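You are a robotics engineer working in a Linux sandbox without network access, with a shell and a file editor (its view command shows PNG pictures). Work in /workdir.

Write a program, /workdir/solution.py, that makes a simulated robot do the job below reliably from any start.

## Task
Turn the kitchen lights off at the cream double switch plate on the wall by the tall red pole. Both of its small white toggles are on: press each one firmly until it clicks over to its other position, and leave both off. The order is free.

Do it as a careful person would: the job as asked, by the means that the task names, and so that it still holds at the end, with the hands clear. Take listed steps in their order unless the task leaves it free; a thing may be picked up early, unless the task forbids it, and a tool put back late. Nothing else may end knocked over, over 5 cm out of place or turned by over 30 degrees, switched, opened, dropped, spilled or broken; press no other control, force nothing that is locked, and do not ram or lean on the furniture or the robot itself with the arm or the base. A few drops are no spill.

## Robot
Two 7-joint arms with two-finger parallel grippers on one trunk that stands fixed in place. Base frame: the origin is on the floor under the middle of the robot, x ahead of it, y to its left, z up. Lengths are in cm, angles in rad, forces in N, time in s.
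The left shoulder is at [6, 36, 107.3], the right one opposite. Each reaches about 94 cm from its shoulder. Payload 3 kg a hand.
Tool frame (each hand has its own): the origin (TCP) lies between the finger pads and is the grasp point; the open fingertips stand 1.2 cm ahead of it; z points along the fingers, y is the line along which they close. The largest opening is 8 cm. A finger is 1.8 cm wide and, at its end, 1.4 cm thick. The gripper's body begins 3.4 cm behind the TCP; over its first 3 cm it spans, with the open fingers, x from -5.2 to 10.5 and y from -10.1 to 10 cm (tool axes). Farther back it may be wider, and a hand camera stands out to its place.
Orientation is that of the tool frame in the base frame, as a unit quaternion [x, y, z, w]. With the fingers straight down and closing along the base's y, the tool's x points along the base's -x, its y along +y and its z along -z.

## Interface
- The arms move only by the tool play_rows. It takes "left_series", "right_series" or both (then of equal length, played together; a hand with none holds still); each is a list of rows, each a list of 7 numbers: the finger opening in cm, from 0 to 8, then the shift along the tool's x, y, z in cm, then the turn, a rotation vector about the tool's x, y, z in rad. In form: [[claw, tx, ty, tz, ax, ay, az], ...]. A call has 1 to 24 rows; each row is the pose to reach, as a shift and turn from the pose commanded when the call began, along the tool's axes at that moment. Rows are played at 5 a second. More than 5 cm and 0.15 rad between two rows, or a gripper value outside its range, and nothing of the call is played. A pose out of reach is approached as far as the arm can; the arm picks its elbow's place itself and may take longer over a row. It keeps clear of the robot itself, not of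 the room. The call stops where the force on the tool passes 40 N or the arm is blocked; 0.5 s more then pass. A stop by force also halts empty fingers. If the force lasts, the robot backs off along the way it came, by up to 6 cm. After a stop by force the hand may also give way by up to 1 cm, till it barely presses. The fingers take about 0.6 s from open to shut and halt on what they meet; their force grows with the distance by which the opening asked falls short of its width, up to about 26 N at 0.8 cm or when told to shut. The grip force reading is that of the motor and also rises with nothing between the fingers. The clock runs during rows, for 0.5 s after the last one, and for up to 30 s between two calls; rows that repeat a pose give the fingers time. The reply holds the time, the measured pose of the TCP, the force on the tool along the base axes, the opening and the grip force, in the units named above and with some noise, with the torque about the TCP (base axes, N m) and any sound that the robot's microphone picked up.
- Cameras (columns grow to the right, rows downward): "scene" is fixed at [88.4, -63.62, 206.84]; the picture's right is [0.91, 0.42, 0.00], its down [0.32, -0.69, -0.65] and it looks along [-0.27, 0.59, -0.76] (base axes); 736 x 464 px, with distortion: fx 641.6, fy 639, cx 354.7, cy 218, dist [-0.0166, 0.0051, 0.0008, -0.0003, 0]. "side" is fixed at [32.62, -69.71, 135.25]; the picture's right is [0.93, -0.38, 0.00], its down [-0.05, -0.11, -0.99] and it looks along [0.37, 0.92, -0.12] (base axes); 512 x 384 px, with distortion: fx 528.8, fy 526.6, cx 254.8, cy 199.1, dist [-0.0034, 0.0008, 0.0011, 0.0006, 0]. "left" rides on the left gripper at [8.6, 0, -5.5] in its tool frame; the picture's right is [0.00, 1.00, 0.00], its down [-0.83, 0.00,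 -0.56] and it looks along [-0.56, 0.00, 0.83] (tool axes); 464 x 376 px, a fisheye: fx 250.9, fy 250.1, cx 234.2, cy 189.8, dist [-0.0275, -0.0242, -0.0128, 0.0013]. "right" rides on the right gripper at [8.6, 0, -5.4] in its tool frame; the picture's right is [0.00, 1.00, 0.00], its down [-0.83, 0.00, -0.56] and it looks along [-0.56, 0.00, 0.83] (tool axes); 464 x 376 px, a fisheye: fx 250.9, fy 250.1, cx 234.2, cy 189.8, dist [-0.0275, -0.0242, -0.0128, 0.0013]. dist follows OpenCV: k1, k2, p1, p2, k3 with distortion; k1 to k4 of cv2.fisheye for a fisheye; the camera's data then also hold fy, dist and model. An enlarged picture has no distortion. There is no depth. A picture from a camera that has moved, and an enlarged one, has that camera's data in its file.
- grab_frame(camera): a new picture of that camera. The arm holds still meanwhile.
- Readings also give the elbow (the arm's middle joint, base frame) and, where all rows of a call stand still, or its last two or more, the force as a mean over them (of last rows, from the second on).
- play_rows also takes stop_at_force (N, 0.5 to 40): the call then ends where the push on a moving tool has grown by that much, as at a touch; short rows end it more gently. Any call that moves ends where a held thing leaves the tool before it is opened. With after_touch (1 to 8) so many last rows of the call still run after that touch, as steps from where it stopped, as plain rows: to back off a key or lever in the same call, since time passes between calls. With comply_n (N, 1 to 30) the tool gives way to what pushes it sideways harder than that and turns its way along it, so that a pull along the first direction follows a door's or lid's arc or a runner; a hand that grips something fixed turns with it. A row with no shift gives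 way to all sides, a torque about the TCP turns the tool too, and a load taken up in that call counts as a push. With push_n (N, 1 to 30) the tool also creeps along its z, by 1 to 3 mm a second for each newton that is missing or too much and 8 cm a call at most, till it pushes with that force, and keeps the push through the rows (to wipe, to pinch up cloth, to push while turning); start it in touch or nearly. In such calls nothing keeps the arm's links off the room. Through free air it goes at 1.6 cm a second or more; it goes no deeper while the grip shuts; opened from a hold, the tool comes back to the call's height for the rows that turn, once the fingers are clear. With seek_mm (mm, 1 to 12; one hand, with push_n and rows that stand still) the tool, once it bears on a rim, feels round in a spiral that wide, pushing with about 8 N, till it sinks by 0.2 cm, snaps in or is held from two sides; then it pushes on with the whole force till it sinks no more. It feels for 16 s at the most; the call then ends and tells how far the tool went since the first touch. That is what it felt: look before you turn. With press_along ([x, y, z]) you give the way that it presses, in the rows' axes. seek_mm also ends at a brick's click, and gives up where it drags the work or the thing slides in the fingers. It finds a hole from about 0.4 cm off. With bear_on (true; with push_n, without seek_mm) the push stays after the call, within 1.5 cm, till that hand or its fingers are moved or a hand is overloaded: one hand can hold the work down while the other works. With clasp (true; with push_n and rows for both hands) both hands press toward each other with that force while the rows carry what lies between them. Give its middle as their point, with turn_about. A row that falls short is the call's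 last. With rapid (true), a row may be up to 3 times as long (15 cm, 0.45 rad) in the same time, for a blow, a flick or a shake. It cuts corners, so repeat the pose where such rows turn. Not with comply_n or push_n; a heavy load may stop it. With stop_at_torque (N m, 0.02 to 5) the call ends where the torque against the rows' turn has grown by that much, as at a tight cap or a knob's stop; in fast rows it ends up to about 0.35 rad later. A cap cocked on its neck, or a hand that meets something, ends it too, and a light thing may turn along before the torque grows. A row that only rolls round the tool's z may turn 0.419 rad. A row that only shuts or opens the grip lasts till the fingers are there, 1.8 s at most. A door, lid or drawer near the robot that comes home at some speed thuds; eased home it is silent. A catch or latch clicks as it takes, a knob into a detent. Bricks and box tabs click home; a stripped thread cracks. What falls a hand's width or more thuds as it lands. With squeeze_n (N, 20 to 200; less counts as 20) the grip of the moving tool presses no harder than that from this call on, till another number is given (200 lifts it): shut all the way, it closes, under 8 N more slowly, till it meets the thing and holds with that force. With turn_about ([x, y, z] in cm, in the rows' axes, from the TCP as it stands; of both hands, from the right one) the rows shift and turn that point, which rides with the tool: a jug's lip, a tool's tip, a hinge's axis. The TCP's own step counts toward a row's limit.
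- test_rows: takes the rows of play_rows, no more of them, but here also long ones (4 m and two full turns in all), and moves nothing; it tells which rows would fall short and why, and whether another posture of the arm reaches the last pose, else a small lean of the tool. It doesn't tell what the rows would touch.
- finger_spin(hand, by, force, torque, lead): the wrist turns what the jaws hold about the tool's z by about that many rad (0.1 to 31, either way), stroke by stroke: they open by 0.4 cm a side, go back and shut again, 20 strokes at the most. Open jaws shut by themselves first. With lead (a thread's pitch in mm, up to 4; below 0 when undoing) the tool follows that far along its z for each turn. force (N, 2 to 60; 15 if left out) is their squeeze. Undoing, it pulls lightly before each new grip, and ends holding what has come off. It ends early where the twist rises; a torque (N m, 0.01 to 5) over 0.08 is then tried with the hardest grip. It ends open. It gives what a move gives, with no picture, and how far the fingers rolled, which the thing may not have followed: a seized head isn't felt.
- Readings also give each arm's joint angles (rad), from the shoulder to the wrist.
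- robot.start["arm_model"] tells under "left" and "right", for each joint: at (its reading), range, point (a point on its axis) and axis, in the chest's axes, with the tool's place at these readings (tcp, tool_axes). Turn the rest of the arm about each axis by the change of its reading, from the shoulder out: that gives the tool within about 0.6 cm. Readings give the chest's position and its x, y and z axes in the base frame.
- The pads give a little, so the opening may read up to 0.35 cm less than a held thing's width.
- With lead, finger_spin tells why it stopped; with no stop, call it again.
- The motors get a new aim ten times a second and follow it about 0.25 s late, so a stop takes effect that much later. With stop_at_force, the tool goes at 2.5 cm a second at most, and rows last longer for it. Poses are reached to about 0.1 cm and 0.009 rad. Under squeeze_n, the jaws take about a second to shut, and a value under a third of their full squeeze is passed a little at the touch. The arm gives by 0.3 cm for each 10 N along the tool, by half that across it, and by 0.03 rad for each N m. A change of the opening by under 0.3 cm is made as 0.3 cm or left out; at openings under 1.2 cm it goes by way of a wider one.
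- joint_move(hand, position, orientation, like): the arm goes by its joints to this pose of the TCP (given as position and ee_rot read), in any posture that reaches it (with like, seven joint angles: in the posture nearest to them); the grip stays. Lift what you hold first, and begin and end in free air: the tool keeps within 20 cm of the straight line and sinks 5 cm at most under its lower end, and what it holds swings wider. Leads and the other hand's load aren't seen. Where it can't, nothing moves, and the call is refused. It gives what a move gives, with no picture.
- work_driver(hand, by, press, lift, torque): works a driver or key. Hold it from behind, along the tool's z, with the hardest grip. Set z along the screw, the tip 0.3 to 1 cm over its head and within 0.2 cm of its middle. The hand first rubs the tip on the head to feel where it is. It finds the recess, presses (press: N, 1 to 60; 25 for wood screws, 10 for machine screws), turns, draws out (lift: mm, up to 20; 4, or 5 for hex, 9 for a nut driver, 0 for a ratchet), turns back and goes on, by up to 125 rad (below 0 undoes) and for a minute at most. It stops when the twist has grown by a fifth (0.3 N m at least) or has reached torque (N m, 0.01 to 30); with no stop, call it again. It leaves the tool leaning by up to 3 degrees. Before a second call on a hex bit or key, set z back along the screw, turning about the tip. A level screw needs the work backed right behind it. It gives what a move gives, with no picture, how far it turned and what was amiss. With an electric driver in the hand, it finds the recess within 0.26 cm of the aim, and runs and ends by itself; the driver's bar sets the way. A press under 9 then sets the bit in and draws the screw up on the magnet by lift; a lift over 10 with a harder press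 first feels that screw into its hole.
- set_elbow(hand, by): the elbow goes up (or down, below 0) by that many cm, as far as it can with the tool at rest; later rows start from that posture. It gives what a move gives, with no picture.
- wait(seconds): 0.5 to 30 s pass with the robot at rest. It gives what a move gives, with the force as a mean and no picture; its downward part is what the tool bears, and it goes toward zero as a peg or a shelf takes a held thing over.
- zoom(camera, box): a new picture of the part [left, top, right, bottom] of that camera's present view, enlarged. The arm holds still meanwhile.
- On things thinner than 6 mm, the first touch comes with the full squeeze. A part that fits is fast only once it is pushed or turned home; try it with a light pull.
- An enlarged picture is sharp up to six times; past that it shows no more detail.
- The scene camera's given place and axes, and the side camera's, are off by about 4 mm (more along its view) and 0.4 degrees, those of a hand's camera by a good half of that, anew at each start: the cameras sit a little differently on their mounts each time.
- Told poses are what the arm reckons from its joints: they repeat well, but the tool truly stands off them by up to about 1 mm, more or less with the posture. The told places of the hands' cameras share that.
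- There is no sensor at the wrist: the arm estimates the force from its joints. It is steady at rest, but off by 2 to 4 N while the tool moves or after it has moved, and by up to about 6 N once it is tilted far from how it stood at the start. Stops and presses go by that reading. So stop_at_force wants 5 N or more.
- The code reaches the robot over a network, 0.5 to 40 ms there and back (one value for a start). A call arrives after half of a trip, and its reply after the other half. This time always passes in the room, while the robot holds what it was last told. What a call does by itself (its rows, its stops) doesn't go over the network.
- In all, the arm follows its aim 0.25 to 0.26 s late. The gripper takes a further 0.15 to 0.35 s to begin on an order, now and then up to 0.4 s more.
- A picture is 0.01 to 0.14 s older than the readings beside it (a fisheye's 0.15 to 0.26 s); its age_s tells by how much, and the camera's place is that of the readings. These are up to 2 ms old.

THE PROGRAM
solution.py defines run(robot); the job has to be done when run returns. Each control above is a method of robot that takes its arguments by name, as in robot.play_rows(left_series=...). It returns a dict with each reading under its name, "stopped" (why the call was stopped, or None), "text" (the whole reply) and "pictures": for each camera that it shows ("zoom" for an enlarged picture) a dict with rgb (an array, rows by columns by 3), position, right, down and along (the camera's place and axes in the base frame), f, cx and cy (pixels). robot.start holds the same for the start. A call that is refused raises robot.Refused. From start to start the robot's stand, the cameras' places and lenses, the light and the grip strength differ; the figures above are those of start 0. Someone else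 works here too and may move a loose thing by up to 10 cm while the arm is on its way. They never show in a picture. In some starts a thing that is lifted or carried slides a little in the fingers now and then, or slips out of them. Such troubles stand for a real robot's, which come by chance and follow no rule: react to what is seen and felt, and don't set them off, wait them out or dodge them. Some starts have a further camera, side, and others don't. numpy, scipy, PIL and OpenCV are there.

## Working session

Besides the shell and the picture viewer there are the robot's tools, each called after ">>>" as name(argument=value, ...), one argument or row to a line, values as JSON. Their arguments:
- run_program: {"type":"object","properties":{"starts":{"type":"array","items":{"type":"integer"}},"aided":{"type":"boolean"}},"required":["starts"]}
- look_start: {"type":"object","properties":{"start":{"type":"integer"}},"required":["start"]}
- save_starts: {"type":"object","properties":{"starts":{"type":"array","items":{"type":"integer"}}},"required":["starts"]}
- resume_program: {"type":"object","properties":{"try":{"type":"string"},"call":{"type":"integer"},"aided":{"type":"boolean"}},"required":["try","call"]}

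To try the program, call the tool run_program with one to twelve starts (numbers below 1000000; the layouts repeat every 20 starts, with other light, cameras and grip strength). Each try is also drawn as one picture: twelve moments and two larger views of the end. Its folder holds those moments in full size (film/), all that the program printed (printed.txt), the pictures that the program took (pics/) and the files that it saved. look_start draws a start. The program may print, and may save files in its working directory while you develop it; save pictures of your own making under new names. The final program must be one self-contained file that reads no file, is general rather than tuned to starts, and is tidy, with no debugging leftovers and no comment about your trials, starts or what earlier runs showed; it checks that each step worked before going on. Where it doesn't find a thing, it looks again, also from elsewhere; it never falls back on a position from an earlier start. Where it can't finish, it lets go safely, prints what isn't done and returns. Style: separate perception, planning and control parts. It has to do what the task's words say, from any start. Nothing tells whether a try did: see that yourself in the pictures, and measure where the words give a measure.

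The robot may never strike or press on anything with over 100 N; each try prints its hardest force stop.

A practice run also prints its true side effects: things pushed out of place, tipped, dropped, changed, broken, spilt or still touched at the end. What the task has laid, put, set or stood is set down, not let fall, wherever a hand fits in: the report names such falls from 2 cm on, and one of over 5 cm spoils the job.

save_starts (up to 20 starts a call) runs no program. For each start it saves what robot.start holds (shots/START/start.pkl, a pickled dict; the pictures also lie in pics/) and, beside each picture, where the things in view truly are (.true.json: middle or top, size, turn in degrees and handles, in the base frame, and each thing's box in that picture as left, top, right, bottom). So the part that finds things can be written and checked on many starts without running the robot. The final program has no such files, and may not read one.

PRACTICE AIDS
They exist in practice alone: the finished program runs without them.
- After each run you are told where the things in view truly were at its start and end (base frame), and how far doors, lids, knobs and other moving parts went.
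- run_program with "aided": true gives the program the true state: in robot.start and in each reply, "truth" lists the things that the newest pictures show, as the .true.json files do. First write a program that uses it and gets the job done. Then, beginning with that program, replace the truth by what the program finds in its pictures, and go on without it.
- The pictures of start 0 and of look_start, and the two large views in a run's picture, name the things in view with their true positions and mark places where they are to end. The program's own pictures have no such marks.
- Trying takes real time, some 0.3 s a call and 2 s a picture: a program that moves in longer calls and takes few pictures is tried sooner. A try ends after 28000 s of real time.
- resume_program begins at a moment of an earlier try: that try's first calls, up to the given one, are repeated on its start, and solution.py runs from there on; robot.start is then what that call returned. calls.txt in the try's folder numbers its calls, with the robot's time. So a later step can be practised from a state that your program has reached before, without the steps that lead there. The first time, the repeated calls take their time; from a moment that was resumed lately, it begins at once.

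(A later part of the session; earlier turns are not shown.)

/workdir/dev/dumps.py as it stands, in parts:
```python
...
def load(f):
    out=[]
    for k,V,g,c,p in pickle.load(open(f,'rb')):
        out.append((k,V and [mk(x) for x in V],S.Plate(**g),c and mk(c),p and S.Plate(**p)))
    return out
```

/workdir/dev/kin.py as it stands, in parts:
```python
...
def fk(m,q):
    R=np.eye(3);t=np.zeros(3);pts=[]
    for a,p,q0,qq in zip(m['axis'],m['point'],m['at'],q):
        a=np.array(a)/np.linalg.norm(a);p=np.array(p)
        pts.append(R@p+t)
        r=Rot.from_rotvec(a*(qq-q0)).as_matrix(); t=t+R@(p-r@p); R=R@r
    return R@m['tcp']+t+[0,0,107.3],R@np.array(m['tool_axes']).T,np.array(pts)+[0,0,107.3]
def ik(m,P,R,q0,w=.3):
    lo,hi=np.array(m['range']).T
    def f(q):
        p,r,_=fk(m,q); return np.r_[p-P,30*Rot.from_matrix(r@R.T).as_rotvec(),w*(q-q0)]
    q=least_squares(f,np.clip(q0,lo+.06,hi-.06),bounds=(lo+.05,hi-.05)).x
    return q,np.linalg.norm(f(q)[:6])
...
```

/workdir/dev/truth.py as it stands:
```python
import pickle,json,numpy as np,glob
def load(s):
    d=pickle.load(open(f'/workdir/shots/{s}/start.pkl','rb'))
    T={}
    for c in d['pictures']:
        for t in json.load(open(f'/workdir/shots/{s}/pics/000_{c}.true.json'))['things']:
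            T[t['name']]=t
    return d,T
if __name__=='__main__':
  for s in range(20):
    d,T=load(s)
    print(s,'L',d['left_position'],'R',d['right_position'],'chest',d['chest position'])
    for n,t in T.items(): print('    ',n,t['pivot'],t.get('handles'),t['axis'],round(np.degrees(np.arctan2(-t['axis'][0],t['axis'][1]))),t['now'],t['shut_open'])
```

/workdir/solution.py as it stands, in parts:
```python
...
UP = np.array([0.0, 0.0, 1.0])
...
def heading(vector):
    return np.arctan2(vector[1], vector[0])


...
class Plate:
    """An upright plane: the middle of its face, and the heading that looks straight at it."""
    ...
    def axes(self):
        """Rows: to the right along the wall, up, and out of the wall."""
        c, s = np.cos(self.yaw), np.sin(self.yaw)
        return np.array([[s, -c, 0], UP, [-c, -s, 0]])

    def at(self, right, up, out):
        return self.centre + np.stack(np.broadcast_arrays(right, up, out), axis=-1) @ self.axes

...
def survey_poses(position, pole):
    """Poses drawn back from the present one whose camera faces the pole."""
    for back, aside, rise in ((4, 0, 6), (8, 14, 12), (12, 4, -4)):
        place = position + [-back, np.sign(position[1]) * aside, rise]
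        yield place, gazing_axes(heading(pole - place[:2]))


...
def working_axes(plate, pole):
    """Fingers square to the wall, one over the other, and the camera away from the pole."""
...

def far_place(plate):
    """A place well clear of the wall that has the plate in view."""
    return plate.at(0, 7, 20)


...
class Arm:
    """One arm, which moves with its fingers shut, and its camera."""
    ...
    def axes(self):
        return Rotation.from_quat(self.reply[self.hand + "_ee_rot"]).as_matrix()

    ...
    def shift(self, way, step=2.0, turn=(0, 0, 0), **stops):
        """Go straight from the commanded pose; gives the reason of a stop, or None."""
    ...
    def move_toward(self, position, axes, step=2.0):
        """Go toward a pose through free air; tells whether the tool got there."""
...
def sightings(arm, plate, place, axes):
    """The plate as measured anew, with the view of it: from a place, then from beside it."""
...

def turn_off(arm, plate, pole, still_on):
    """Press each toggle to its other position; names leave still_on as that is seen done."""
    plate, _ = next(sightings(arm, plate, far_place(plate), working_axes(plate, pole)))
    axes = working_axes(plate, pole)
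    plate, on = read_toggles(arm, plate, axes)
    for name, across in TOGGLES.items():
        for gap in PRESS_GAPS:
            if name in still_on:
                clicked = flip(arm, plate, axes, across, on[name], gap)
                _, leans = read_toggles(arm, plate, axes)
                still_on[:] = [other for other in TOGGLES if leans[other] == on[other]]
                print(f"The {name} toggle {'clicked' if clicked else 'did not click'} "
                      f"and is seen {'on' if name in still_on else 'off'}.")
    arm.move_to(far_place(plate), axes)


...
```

View /workdir/runs/007_start5303/film.png

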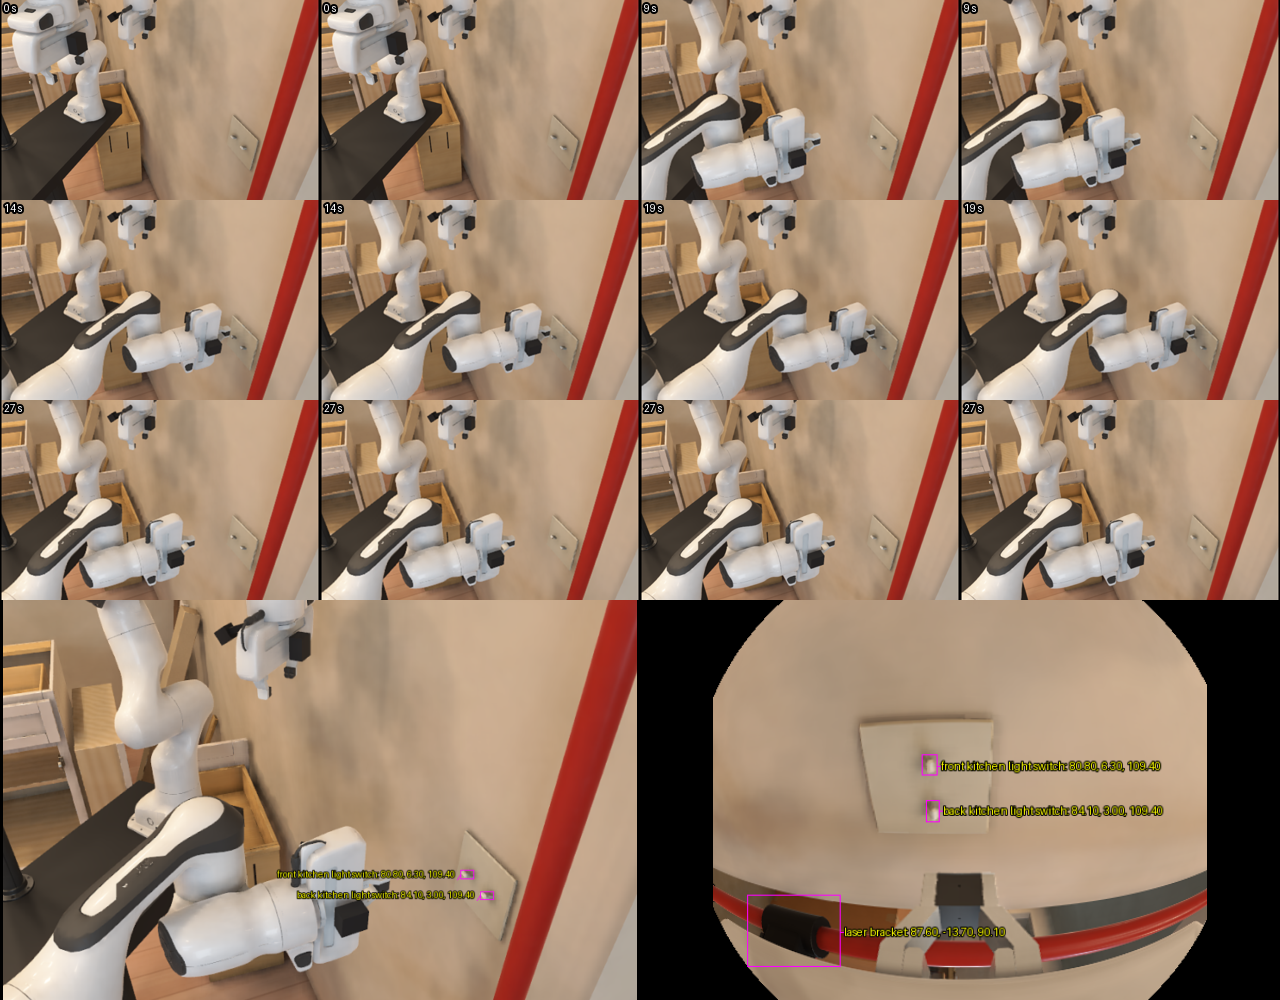

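```bash
cd /workdir && cp solution.py dev/solution_v2.py && cat >> solution.py <<'E'


def run(robot):
    np.set_printoptions(precision=2, suppress=True)
    arm = Arm(robot, "right")
    print(robot.start["text"])
    z = arm.axes[:, 2]; p0 = arm.position
    for k in range(4):
        st = arm.shift(1.0 * z, step=0.05, stop_at_force=7)
        print(k, st, 'moved', (arm.position - p0) @ z, 'F', arm.force, arm.reply['right_joint angles'], arm.reply['time'])
        if k == 0: print(arm.reply['text'])
    print([ (j['range']) for j in robot.start.get('arm_model', {}).get('right', {}).get('joints', [])])
E
python - <<'E'
import pickle
d=pickle.load(open('/workdir/shots/0/start.pkl','rb')); print(d['arm_model']['right'])
E
```

```text
{'at': [0.21328, -0.19914, 0.12252, 1.62176, 0.02356, 1.71705, 0.33563], 'range': [[-2.86234, 2.86234], [-1.72788, 1.72788], [-2.86234, 2.86234], [0.10472, 3.03687], [-2.86234, 2.86234], [-0.57596, 3.12414], [-3.64774, 2.07694]], 'point': [[6.0, -36.0, 0.0], [6.0, -36.0, 0.0], [-0.11, -37.32, 30.98], [7.52, -34.64, 32.6], [42.17, -22.29, 46.37], [42.17, -22.29, 46.37], [50.48, -19.39, 35.67]], 'axis': [[0.0, 0.0, 1.0], [-0.2116, 0.9773, 0.0], [-0.1933, -0.0419, 0.9802], [-0.3271, 0.9447, -0.0242], [0.9336, 0.327, 0.1462], [-0.3305, 0.9438, -0.0009], [0.0007, -0.0007, -1.0]], 'slides': [False, False, False, False, False, False, False], 'tcp': [50.49, -19.4, 25.67], 'tool_axes': [[-1.0, -0.0012, -0.0007], [-0.0012, 1.0, -0.0007], [0.0007, -0.0007, -1.0]]}
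```

>>> resume_program(
  try="007_start5303",
  call=15,
)

```text
start 5303: the program ran to its end; ended at 24 s after 4 calls; force stops 0; side effects: none; picture: runs/008_start5303/film.png
truly, at the start (base frame, cm): front kitchen light switch middle [80.8, 6.3, 109.4], turned to 25.0 degrees (shut -25.0, open 25.0); back kitchen light switch middle [84.1, 3.0, 109.4], turned to 25.0 degrees (shut -25.0, open 25.0)
truly, at the end (base frame, cm): front kitchen light switch middle [80.8, 6.3, 109.4], turned to 25.0 degrees (shut -25.0, open 25.0); back kitchen light switch middle [84.1, 3.0, 109.4], turned to 25.0 degrees (shut -25.0, open 25.0); laser bracket middle [87.6, -13.7, 90.1], slid to -0.0 (shut -20.0, open 79.0); laser switch middle [79.0, -22.2, 97.2], turned to -25.0 degrees (shut -25.0, open 25.0); bracket clamp knob middle [90.8, -17.3, 90.5], turned to -0.0 degrees (shut 0.0, open 120.0); line laser middle [78.6, -22.7, 91.8], turned to 0.0 degrees (shut -80.0, open 60.0)
truly, parts that move: front kitchen light switch turns from -25 (shut) to 25 (open) degrees: 25 at the start, 25 to 25 on the way, 25 at the end; back kitchen light switch turns from -25 (shut) to 25 (open) degrees: 25 at the start, 25 to 25 on the way, 25 at the end; laser switch turns from -25 (shut) to 25 (open) degrees: -25 at the start, -25 to -25 on the way, -25 at the end; line laser turns from -80 (shut) to 60 (open) degrees: 0 at the start, 0 to 0 on the way, 0 at the end; laser bracket slides from -200 (shut) to 790 (open) mm: -0 at the start, -0 to -0 on the way, -0 at the end; bracket clamp knob turns from 0 (shut) to 120 (open) degrees: -0 at the start, -0 to -0 on the way, -0 at the end
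time: 15.8
left_position: [44.57, 19.15, 128.22]
left_ee_rot: [0.0, 1.0, 0.0, 0.0]
left_contact_force: [0.7, -1.0, -1.5]
left_torque: [0.02, -0.01, 0.03]
left_width: 8.0
left_finger_force: 0.1
left_joint angles: [0.22, -0.412, 0.147, 1.948, 0.058, 1.6, 0.356]
left_elbow: [0.69, 35.99, 139.49]
right_position: [79.5, 5.25, 112.08]
right_ee_rot: [0.272, 0.651, 0.655, 0.269]
right_contact_force: [-1.5, -0.3, 3.2]
right_torque: [-0.43, 0.09, 0.1]
right_width: 0.0
right_finger_force: 15.5
right_joint angles: [2.859, -1.419, -1.627, 1.527, 0.047, -0.452, 0.124]
right_elbow: [38.41, -36.8, 111.59]
right joints allow a turn about the tool's z of: [0.0, 0.0]
chest position: [0.01, -0.01, 107.3]
chest axes: [[1.0, 0.0, 0.0], [0.0, 1.0, 0.0], [0.0, 0.0, 1.0]]
0 None moved -0.01403224272921908 F [-0.9 -0.3  2.8] [2.854, -1.421, -1.627, 1.529, 0.044, -0.442, 0.124] 17.1
time: 17.1
left_position: [44.56, 19.16, 128.22]
left_ee_rot: [0.0, 1.0, 0.0, 0.0]
left_contact_force: [0.6, -0.9, -1.2]
left_torque: [0.0, -0.03, 0.03]
left_width: 8.0
left_finger_force: 0.0
left_joint angles: [0.22, -0.41, 0.147, 1.948, 0.058, 1.6, 0.356]
left_elbow: [0.69, 35.99, 139.49]
right_position: [79.51, 5.22, 112.11]
right_ee_rot: [0.269, 0.653, 0.656, 0.266]
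right_contact_force: [-0.9, -0.3, 2.8]
right_torque: [-0.51, 0.03, 0.18]
right_width: 0.0
right_finger_force: 15.9
right_joint angles: [2.854, -1.421, -1.627, 1.529, 0.044, -0.442, 0.124]
right_elbow: [38.39, -37.01, 111.61]
right hand out of reach, approached as far as the arm can: row 4 (row 4: joint 1 at its end (1 is at the shoulder); short by 0.4 cm and 0.017 rad)
right joints allow a turn about the tool's z of: [2.269, -3.84]
chest position: [0.01, -0.0, 107.3]
chest axes: [[1.0, 0.0, 0.0], [0.0, 1.0, -0.0001], [0.0, 0.0001, 1.0]]
1 None moved 0.13445375216053881 F [-0.8  0.4  3.4] [2.855, -1.422, -1.625, 1.524, 0.042, -0.429, 0.124] 19.5
2 None moved 0.21230665221468203 F [-0.4  0.8  2.3] [2.855, -1.41, -1.632, 1.52, 0.058, -0.415, 0.126] 21.8
3 None moved 0.3677593324866298 F [-0.4  0.8  2.4] [2.857, -1.412, -1.63, 1.515, 0.056, -0.401, 0.126] 23.9
[]
```

>>> resume_program(
  try="007_start5202",
  call=18,
)

```text
start 5202: the program ran to its end; ended at 28 s after 4 calls; force stops 0; side effects: none; picture: runs/009_start5202/film.png
truly, at the start (base frame, cm): front kitchen light switch middle [84.3, 2.7, 109.4], turned to 25.0 degrees (shut -25.0, open 25.0); back kitchen light switch middle [87.6, -0.5, 109.4], turned to 25.0 degrees (shut -25.0, open 25.0)
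truly, at the end (base frame, cm): front kitchen light switch middle [84.3, 2.7, 109.4], turned to 25.0 degrees (shut -25.0, open 25.0); back kitchen light switch middle [87.6, -0.5, 109.4], turned to 25.0 degrees (shut -25.0, open 25.0); laser bracket middle [91.1, -17.2, 90.1], slid to -0.0 (shut -20.0, open 79.0); laser switch middle [82.6, -25.8, 97.2], turned to -25.0 degrees (shut -25.0, open 25.0); bracket clamp knob middle [94.3, -20.8, 90.5], turned to -0.0 degrees (shut 0.0, open 120.0); line laser middle [82.1, -26.2, 91.8], turned to 0.0 degrees (shut -80.0, open 60.0)
truly, parts that move: front kitchen light switch turns from -25 (shut) to 25 (open) degrees: 25 at the start, 25 to 25 on the way, 25 at the end; back kitchen light switch turns from -25 (shut) to 25 (open) degrees: 25 at the start, 25 to 25 on the way, 25 at the end; laser switch turns from -25 (shut) to 25 (open) degrees: -25 at the start, -25 to -25 on the way, -25 at the end; line laser turns from -80 (shut) to 60 (open) degrees: 0 at the start, 0 to 0 on the way, 0 at the end; laser bracket slides from -200 (shut) to 790 (open) mm: -0 at the start, -0 to -0 on the way, -0 at the end; bracket clamp knob turns from 0 (shut) to 120 (open) degrees: -0 at the start, -0 to -0 on the way, -0 at the end
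time: 17.0
left_position: [45.15, 17.71, 138.19]
left_ee_rot: [0.0, 1.0, 0.001, -0.001]
left_contact_force: [0.3, -0.2, 0.1]
left_torque: [-0.06, -0.04, -0.1]
left_width: 8.0
left_finger_force: 0.0
left_joint angles: [0.188, -0.26, 0.192, 1.532, 0.051, 1.866, 0.389]
left_elbow: [5.4, 34.5, 139.9]
right_position: [83.03, 1.89, 112.29]
right_ee_rot: [0.271, 0.654, 0.653, 0.269]
right_contact_force: [2.0, 4.2, -3.5]
right_torque: [0.28, -0.48, -0.15]
right_width: 0.0
right_finger_force: 29.1
right_joint angles: [2.833, -1.468, -1.527, 1.429, 0.269, -0.344, -0.182]
right_elbow: [38.41, -37.71, 110.89]
right joints allow a turn about the tool's z of: [2.793, -4.363]
chest position: [0.01, -0.0, 107.29]
chest axes: [[1.0, 0.0, 0.0], [0.0, 1.0, 0.0], [0.0, 0.0, 1.0]]
0 None moved 0.7778697744935382 F [ 1.2  4.5 -3. ] [2.861, -1.443, -1.58, 1.393, 0.18, -0.326, -0.052] 22.3
time: 22.3
left_position: [45.16, 17.7, 138.19]
left_ee_rot: [0.0, 1.0, 0.001, -0.001]
left_contact_force: [0.3, -0.1, 0.0]
left_torque: [-0.05, -0.04, -0.1]
left_width: 8.0
left_finger_force: 0.1
left_joint angles: [0.188, -0.26, 0.192, 1.532, 0.051, 1.866, 0.389]
left_elbow: [5.4, 34.5, 139.9]
right_position: [83.53, 2.49, 112.32]
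right_ee_rot: [0.271, 0.654, 0.653, 0.269]
right_contact_force: [1.2, 4.5, -3.0]
right_torque: [0.24, -0.38, -0.29]
right_width: 0.0
right_finger_force: 28.8
right_joint angles: [2.861, -1.443, -1.58, 1.393, 0.18, -0.326, -0.052]
right_elbow: [38.4, -36.81, 111.29]
right joints allow a turn about the tool's z of: [2.269, -3.665]
chest position: [0.01, -0.0, 107.29]
chest axes: [[1.0, 0.0, 0.0], [0.0, 1.0, 0.0], [0.0, 0.0, 1.0]]
1 None moved 0.7777949390305466 F [ 1.2  4.6 -3.7] [2.857, -1.442, -1.58, 1.395, 0.18, -0.314, -0.052] 24.2
2 None moved 0.8908582926553635 F [ 0.9  4.5 -3. ] [2.861, -1.442, -1.581, 1.388, 0.18, -0.311, -0.052] 26.2
3 None moved 0.883776125657169 F [ 1.9  4.5 -3.3] [2.857, -1.45, -1.574, 1.389, 0.171, -0.304, -0.056] 28.1
[]
```

```bash
cd /workdir && cp dev/solution_v2.py solution.py && cat dev/kin.py; grep -h -i "joint\|elbow" runs/003_start1/printed.txt runs/002_start0/printed.txt | head -30
```

```text
import sys; sys.path.insert(0,'/workdir/dev')
from truth import *
from scipy.spatial.transform import Rotation as Rot
from scipy.optimize import least_squares
def fk(m,q):
    R=np.eye(3);t=np.zeros(3);pts=[]
    for a,p,q0,qq in zip(m['axis'],m['point'],m['at'],q):
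        a=np.array(a)/np.linalg.norm(a);p=np.array(p)
        pts.append(R@p+t)
        r=Rot.from_rotvec(a*(qq-q0)).as_matrix(); t=t+R@(p-r@p); R=R@r
    return R@m['tcp']+t+[0,0,107.3],R@np.array(m['tool_axes']).T,np.array(pts)+[0,0,107.3]
def ik(m,P,R,q0,w=.3):
    lo,hi=np.array(m['range']).T
    def f(q):
        p,r,_=fk(m,q); return np.r_[p-P,30*Rot.from_matrix(r@R.T).as_rotvec(),w*(q-q0)]
    q=least_squares(f,np.clip(q0,lo+.06,hi-.06),bounds=(lo+.05,hi-.05)).x
    return q,np.linalg.norm(f(q)[:6])
def tool(yaw,pitch,roll):
    z=np.array([np.cos(yaw)*np.cos(pitch),np.sin(yaw)*np.cos(pitch),-np.sin(pitch)]); y=np.array([-np.sin(yaw),np.cos(yaw),0]); x=np.cross(y,z)
    return np.c_[x,y,z]@Rot.from_rotvec([0,0,roll]).as_matrix()
if __name__=='__main__':
  np.set_printoptions(precision=2,suppress=True,linewidth=200)
  d,T=load(0); m=d['arm_model']['right']
  p0,R0,_=fk(m,m['at'])
  for P in ([77.4,2.8,110],[87.7,-.4,110],[77.4,9.9,110]):
   for yaw,pitch,roll in ((45,0,0),(45,15,0),(45,25,0),(45,10,90),(45,0,90),(35,10,90),(45,10,-90)):
    R=tool(*np.radians([yaw,pitch,roll])); q=np.array(m['at']); P=np.array(P); pre=P-12*R[:,2]
    rv=Rot.from_matrix(R@R0.T).as_rotvec(); worst=0
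    for a in np.linspace(0,1,12): q,e=ik(m,p0+a*(pre-p0),Rot.from_rotvec(a*rv).as_matrix()@R0,q); worst=max(worst,e)
    for a in np.linspace(0,1,4): q,e=ik(m,pre+a*(P-pre),R,q); worst=max(worst,e)
    pts=fk(m,q)[2]
    print(P,yaw,pitch,roll,'x',R[:,0],'err %.2f %.2f'%(e,worst),q,'elbow',pts[3],'wrist',pts[5])
left_joint angles: [0.258, -0.354, 0.159, 1.909, 0.051, 1.581, 0.407]
left_elbow: [2.5, 35.59, 139.79]
right_joint angles: [0.412, 0.024, -0.134, 2.262, 2.44, 0.855, -1.061]
right_elbow: [14.71, -33.42, 138.69]
right joints allow a turn about the tool's z of: [3.142, -2.443]
left_joint angles: [0.258, -0.354, 0.159, 1.909, 0.052, 1.581, 0.407]
left_elbow: [2.5, 35.59, 139.79]
right_joint angles: [0.513, 0.49, -0.058, 1.593, 2.548, 0.607, -1.04]
right_elbow: [25.49, -25.49, 131.3]
right joints allow a turn about the tool's z of: [4.538, -3.316]
```

```bash
cd /workdir && python - <<'E'
from PIL import Image
import glob
fs=sorted(glob.glob('runs/007_*'))+sorted(glob.glob('runs/006_*'))
W=Image.new('RGB',(400*5,260*4))
from PIL import ImageDraw
for i,f in enumerate(fs):
    im=Image.open(sorted(glob.glob(f+'/film/*'))[6]).convert('RGB'); im.thumbnail((400,260)); ImageDraw.Draw(im).text((5,5),f,fill=(255,255,0)); W.paste(im,((i%5)*400,(i//5)*260))
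W.save('dev/v.png')
E
```

```text
(no output)
```

View /workdir/dev/v.png

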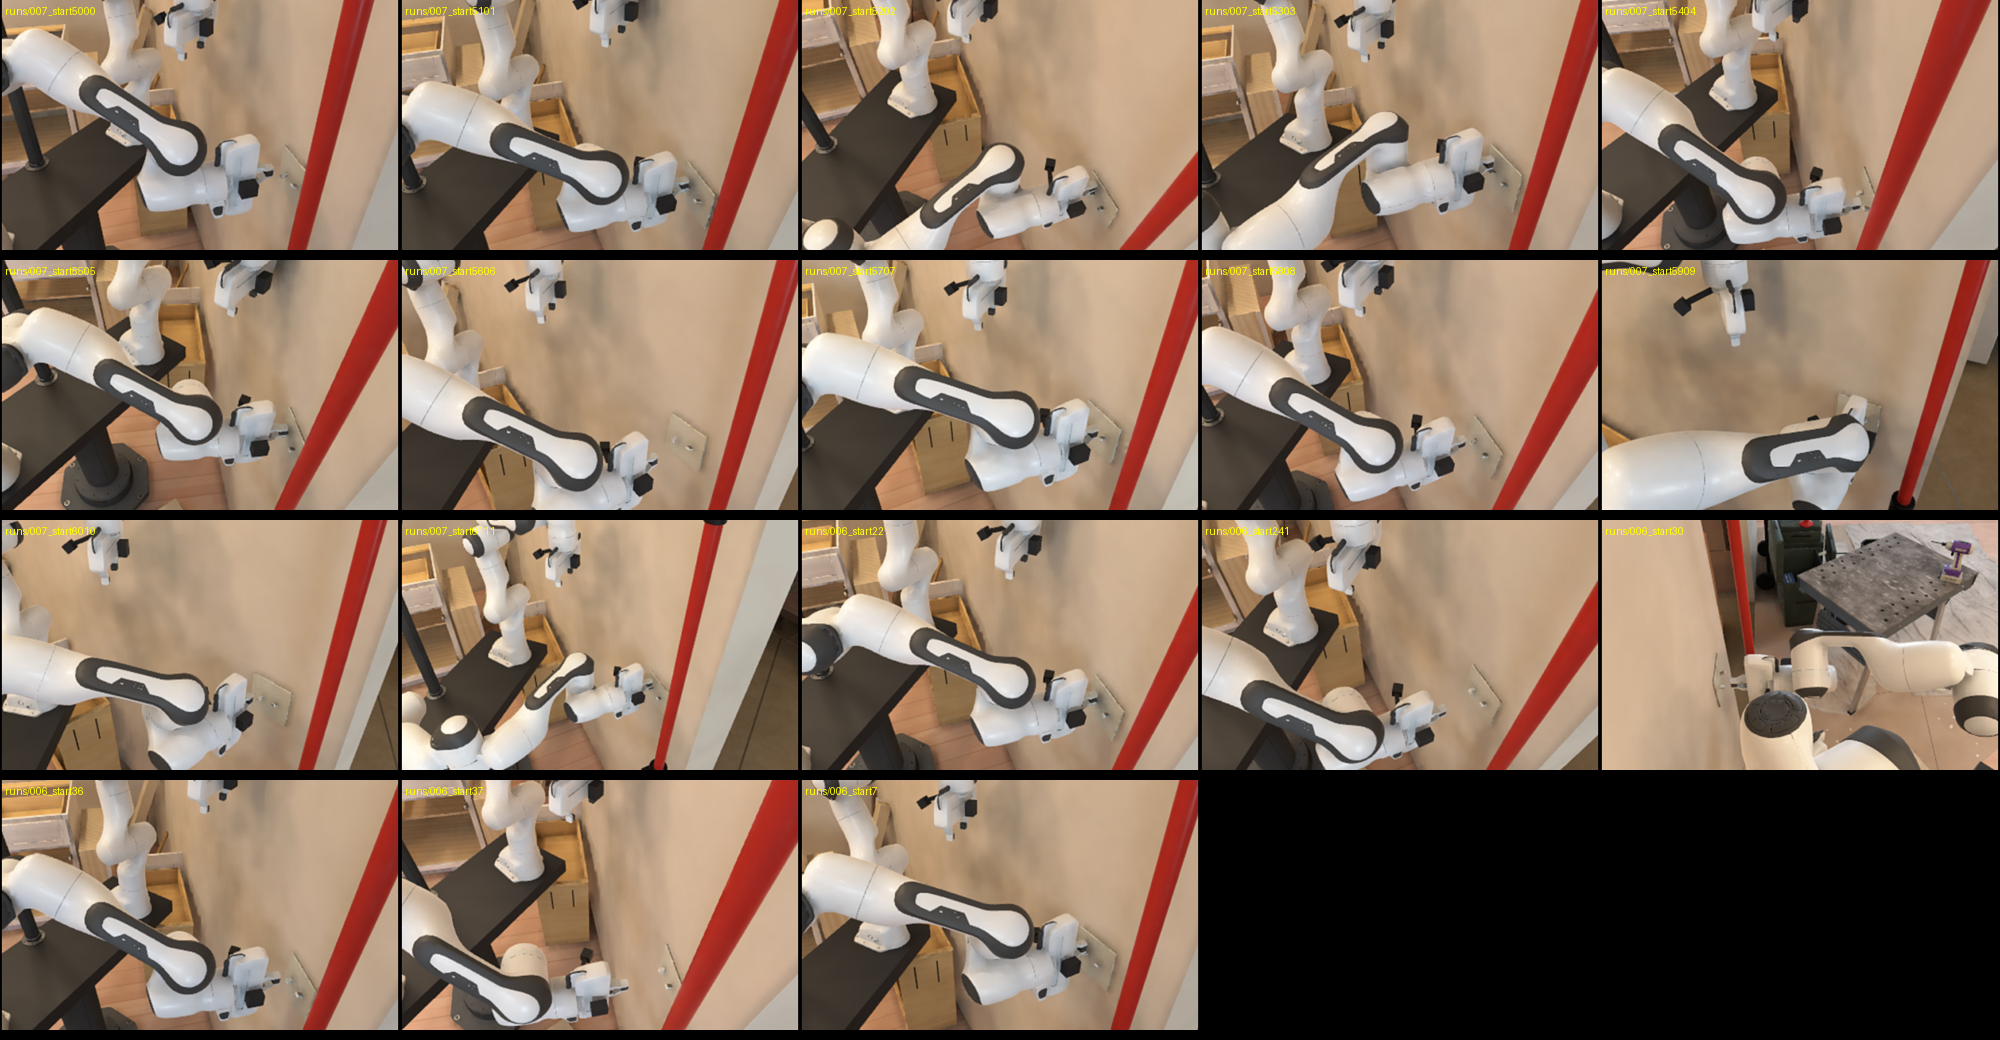

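```bash
cd /workdir && cat > dev/t_path.py <<'E'
import sys,os; sys.path.insert(0,'dev'); sys.path.insert(0,'.')
from kin import *
from solution import *
np.set_printoptions(precision=2,suppress=True,linewidth=200)
def follow(m,q,poses,n=14):
    Q=[]
    for P,R in poses:
        p0,R0,_=fk(m,q); rv=Rot.from_matrix(R@R0.T).as_rotvec()
        for a in np.linspace(0,1,n)[1:]:
            q,e=ik(m,p0+a*(P-p0),Rot.from_rotvec(a*rv).as_matrix()@R0,q); Q.append(np.r_[q,e])
    return np.array(Q)
res={}
for s in range(0,20):
    d,T=load(s); m=d['arm_model']['right']
    c=np.mean([T[k+' kitchen light switch']['pivot'] for k in ('front','back')],0); plate=Plate(c,np.pi/4)
    pole=np.array(T['back kitchen light switch']['pivot'][:2])+[4.2,-16]
    A=working_axes(plate,pole); sv=next(survey_poses(np.array(d['right_position']),pole))
    slant=lambda t:Rot.from_rotvec(-t*plate.axes[0]).as_matrix()@A
    end=[(far_place(plate),A),(plate.at(2.3,1,1),A)]
    paths={'direct':[sv]+end,
      'turn36':[sv,(plate.at(0,20,36),slant(.75)),(plate.at(0,20,36),A)]+end,
      'turn36b':[sv,(plate.at(0,20,36),slant(.75))]+end,
      'turn42':[sv,(plate.at(0,20,42),slant(.75)),(plate.at(0,16,36),A)]+end}
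    for k,p in paths.items():
        Q=follow(m,np.array(m['at']),p); res.setdefault(k,[]).append([Q[:,5].min(),Q[:,4].max(),Q[:,3].max(),Q[:,7].max(),*Q[-1,:7]])
for k,r in res.items():
    r=np.array(r); print(k,'min q6',r[:,0],'\n   max q5 %.2f max q4 %.2f err %.2f'%tuple(r[:,1:4].max(0)),'end',r[:,4:].min(0),r[:,4:].max(0))
E
python dev/t_path.py
```

```text
direct min q6 [-0.53  0.17  0.47  0.28 -0.53 -0.53 -0.46 -0.53  0.39 -0.53  0.09 -0.53 -0.53  0.38 -0.53  0.38  0.36 -0.53 -0.53  0.1 ] 
   max q5 2.61 max q4 2.53 err 3.04 end [ 0.58 -1.5  -1.65  1.17 -0.09 -0.42 -0.88] [ 2.81  0.91 -0.31  1.64  2.61  0.74  0.23]
turn36 min q6 [0.22 0.32 0.56 0.42 0.22 0.14 0.46 0.32 0.48 0.19 0.53 0.32 0.27 0.55 0.38 0.44 0.44 0.41 0.3  0.42] 
   max q5 2.61 max q4 2.48 err 0.01 end [ 0.48  0.57 -0.6   1.15  2.35  0.53 -1.02] [ 0.87  0.85 -0.05  1.57  2.6   0.78 -0.65]
turn36b min q6 [0.31 0.29 0.48 0.38 0.31 0.23 0.45 0.34 0.42 0.24 0.47 0.34 0.27 0.48 0.36 0.39 0.39 0.37 0.33 0.38] 
   max q5 2.59 max q4 2.46 err 0.01 end [ 0.41  0.57 -0.38  1.15  2.31  0.52 -1.05] [ 0.71  0.83  0.02  1.55  2.58  0.73 -0.7 ]
turn42 min q6 [-0.03  0.3   0.57  0.4  -0.04  0.02  0.38  0.21  0.49  0.09  0.51  0.21  0.23  0.54  0.33  0.44  0.44  0.38  0.16  0.39] 
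   max q5 2.63 max q4 2.58 err 0.02 end [ 0.5   0.57 -0.79  1.16  2.36  0.54 -1.  ] [ 1.01  0.89 -0.08  1.58  2.63  0.83 -0.57]
```

```bash
cd /workdir && python - <<'E'
import re
s=open('dev/t_path.py').read()
a=s.index("    paths={"); b=s.index("    for k,p in paths")
s=s[:a]+'''    Z=lambda t:Rot.from_rotvec([0,0,t]).as_matrix()
    paths={}
    for up,out,ov in ((20,36,.4),(20,36,.6),(20,30,.5),(12,30,.5),(20,30,.7)):
        W=plate.at(0,up,out)
        paths[f'{up},{out},{ov} two']=[sv,(W,Z(ov)@slant(.75)),(W,Z(ov)@A)]+end
        paths[f'{up},{out},{ov} one']=[sv,(W,Z(ov)@slant(.4))]+end
'''+s[b:]
s=s.replace("range(0,20)","(0,1,2,4,5,9,12,18)")
open('dev/t_path2.py','w').write(s)
E
python dev/t_path2.py
```

```text
20,36,0.4 two min q6 [0.75 0.56 0.61 0.76 0.6  0.6  0.58 0.64] 
   max q5 2.61 max q4 2.43 err 0.00 end [ 0.5   0.62 -0.5   1.16  2.36  0.56 -0.96] [ 0.8   0.82 -0.17  1.56  2.61  0.76 -0.73]
20,36,0.4 one min q6 [0.56 0.58 0.62 0.55 0.53 0.51 0.55 0.63] 
   max q5 2.63 max q4 2.43 err 0.00 end [ 0.54  0.65 -0.66  1.16  2.38  0.58 -0.93] [ 0.92  0.82 -0.23  1.57  2.63  0.8  -0.69]
20,36,0.6 two min q6 [0.74 0.56 0.6  0.74 0.6  0.6  0.58 0.63] 
   max q5 2.61 max q4 2.43 err 0.00 end [ 0.5   0.6  -0.45  1.16  2.36  0.56 -0.96] [ 0.76  0.82 -0.17  1.56  2.6   0.74 -0.74]
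20,36,0.6 one min q6 [0.69 0.58 0.63 0.68 0.62 0.63 0.6  0.67] 
   max q5 2.63 max q4 2.43 err 0.00 end [ 0.55  0.64 -0.6   1.16  2.39  0.58 -0.93] [ 0.88  0.82 -0.24  1.57  2.63  0.78 -0.71]
20,30,0.5 two min q6 [0.71 0.54 0.58 0.71 0.57 0.57 0.56 0.6 ] 
   max q5 2.60 max q4 2.43 err 0.00 end [ 0.45  0.59 -0.33  1.15  2.33  0.54 -1.  ] [ 0.66  0.81 -0.09  1.55  2.58  0.71 -0.76]
20,30,0.5 one min q6 [0.69 0.57 0.61 0.69 0.6  0.61 0.59 0.64] 
   max q5 2.61 max q4 2.43 err 0.00 end [ 0.52  0.61 -0.5   1.16  2.37  0.57 -0.96] [ 0.8   0.82 -0.19  1.56  2.61  0.76 -0.73]
12,30,0.5 two min q6 [0.72 0.55 0.58 0.73 0.58 0.58 0.57 0.61] 
   max q5 2.60 max q4 2.43 err 0.00 end [ 0.45  0.59 -0.37  1.15  2.33  0.55 -0.99] [ 0.7   0.81 -0.11  1.55  2.59  0.73 -0.76]
12,30,0.5 one min q6 [0.72 0.58 0.62 0.71 0.61 0.63 0.6  0.66] 
   max q5 2.63 max q4 2.43 err 0.00 end [ 0.53  0.63 -0.59  1.16  2.38  0.58 -0.94] [ 0.87  0.82 -0.23  1.57  2.63  0.78 -0.72]
20,30,0.7 two min q6 [0.7  0.54 0.58 0.71 0.57 0.57 0.56 0.59] 
   max q5 2.59 max q4 2.43 err 0.00 end [ 0.44  0.58 -0.29  1.15  2.33  0.54 -1.  ] [ 0.65  0.81 -0.08  1.55  2.58  0.71 -0.76]
20,30,0.7 one min q6 [0.74 0.57 0.61 0.75 0.6  0.61 0.59 0.64] 
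   max q5 2.61 max q4 2.43 err 0.00 end [ 0.52  0.61 -0.47  1.16  2.37  0.57 -0.95] [ 0.77  0.82 -0.19  1.56  2.61  0.75 -0.73]
```

```bash
cd /workdir && python - <<'E'
s=open('solution.py').read()
s=s.replace('''def far_place(plate):
''','''def turning_pose(plate, axes):
    """A pose far out from the wall, turned past its heading and with the fingers still low.

    By way of it the wrist stays bent; through a straight wrist the arm may fold into a
    posture that does not reach the plate.
    """
    past = Rotation.from_rotvec(0.5 * np.sign(plate.yaw - heading(plate.centre)) * UP)
    low = Rotation.from_rotvec(-0.4 * plate.axes[0])
    return plate.at(0, 18, 32), (past * low).as_matrix() @ axes


def far_place(plate):
''')
s=s.replace('''def turn_off(arm, plate, pole, still_on):
    """Press each toggle to its other position; names leave still_on as that is seen done."""
    plate, _ = next(sightings(arm, plate, far_place(plate), working_axes(plate, pole)))
    axes = working_axes(plate, pole)
    plate, on''','''def approach(arm, plate, pole):
    """Bring the hand square before the plate; gives the plate as measured from there."""
    axes = working_axes(plate, pole)
    arm.move_toward(*turning_pose(plate, axes))
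    return next(sightings(arm, plate, far_place(plate), axes))[0]


def turn_off(arm, plate, pole, still_on):
    """Press each toggle to its other position; names leave still_on as that is seen done."""
    axes = working_axes(plate, pole)
    plate, on''')
s=s.replace('''        turn_off(arm, plate, pole, still_on)
    except''','''        plate = approach(arm, plate, pole)
        turn_off(arm, plate, pole, still_on)
    except''')
open('solution.py','w').write(s)
E
cp solution.py dev/clean.py
cat > dev/tail_log.py <<'E'


_shift, _run, LOG = Arm.shift, run, []
def shift(self, way, step=2.0, turn=(0, 0, 0), **stops):
    r = _shift(self, way, step, turn, **stops)
    t = self.reply["text"]
    LOG.append(dict(way=np.array(way), stops=stops, stopped=r, q=self.reply[self.hand + "_joint angles"], elbow=self.reply[self.hand + "_elbow"],
                    p=self.position, f=self.force, heard=self.reply.get("heard"), reach="out of reach" in t, t=self.reply["time"], text=t))
    return r
Arm.shift = shift
def run(robot):
    _run(robot)
    import pickle
    pickle.dump(LOG, open("log.pkl", "wb"))
E
cat dev/clean.py dev/tail_log.py > solution.py
```

```text
(no output)
```

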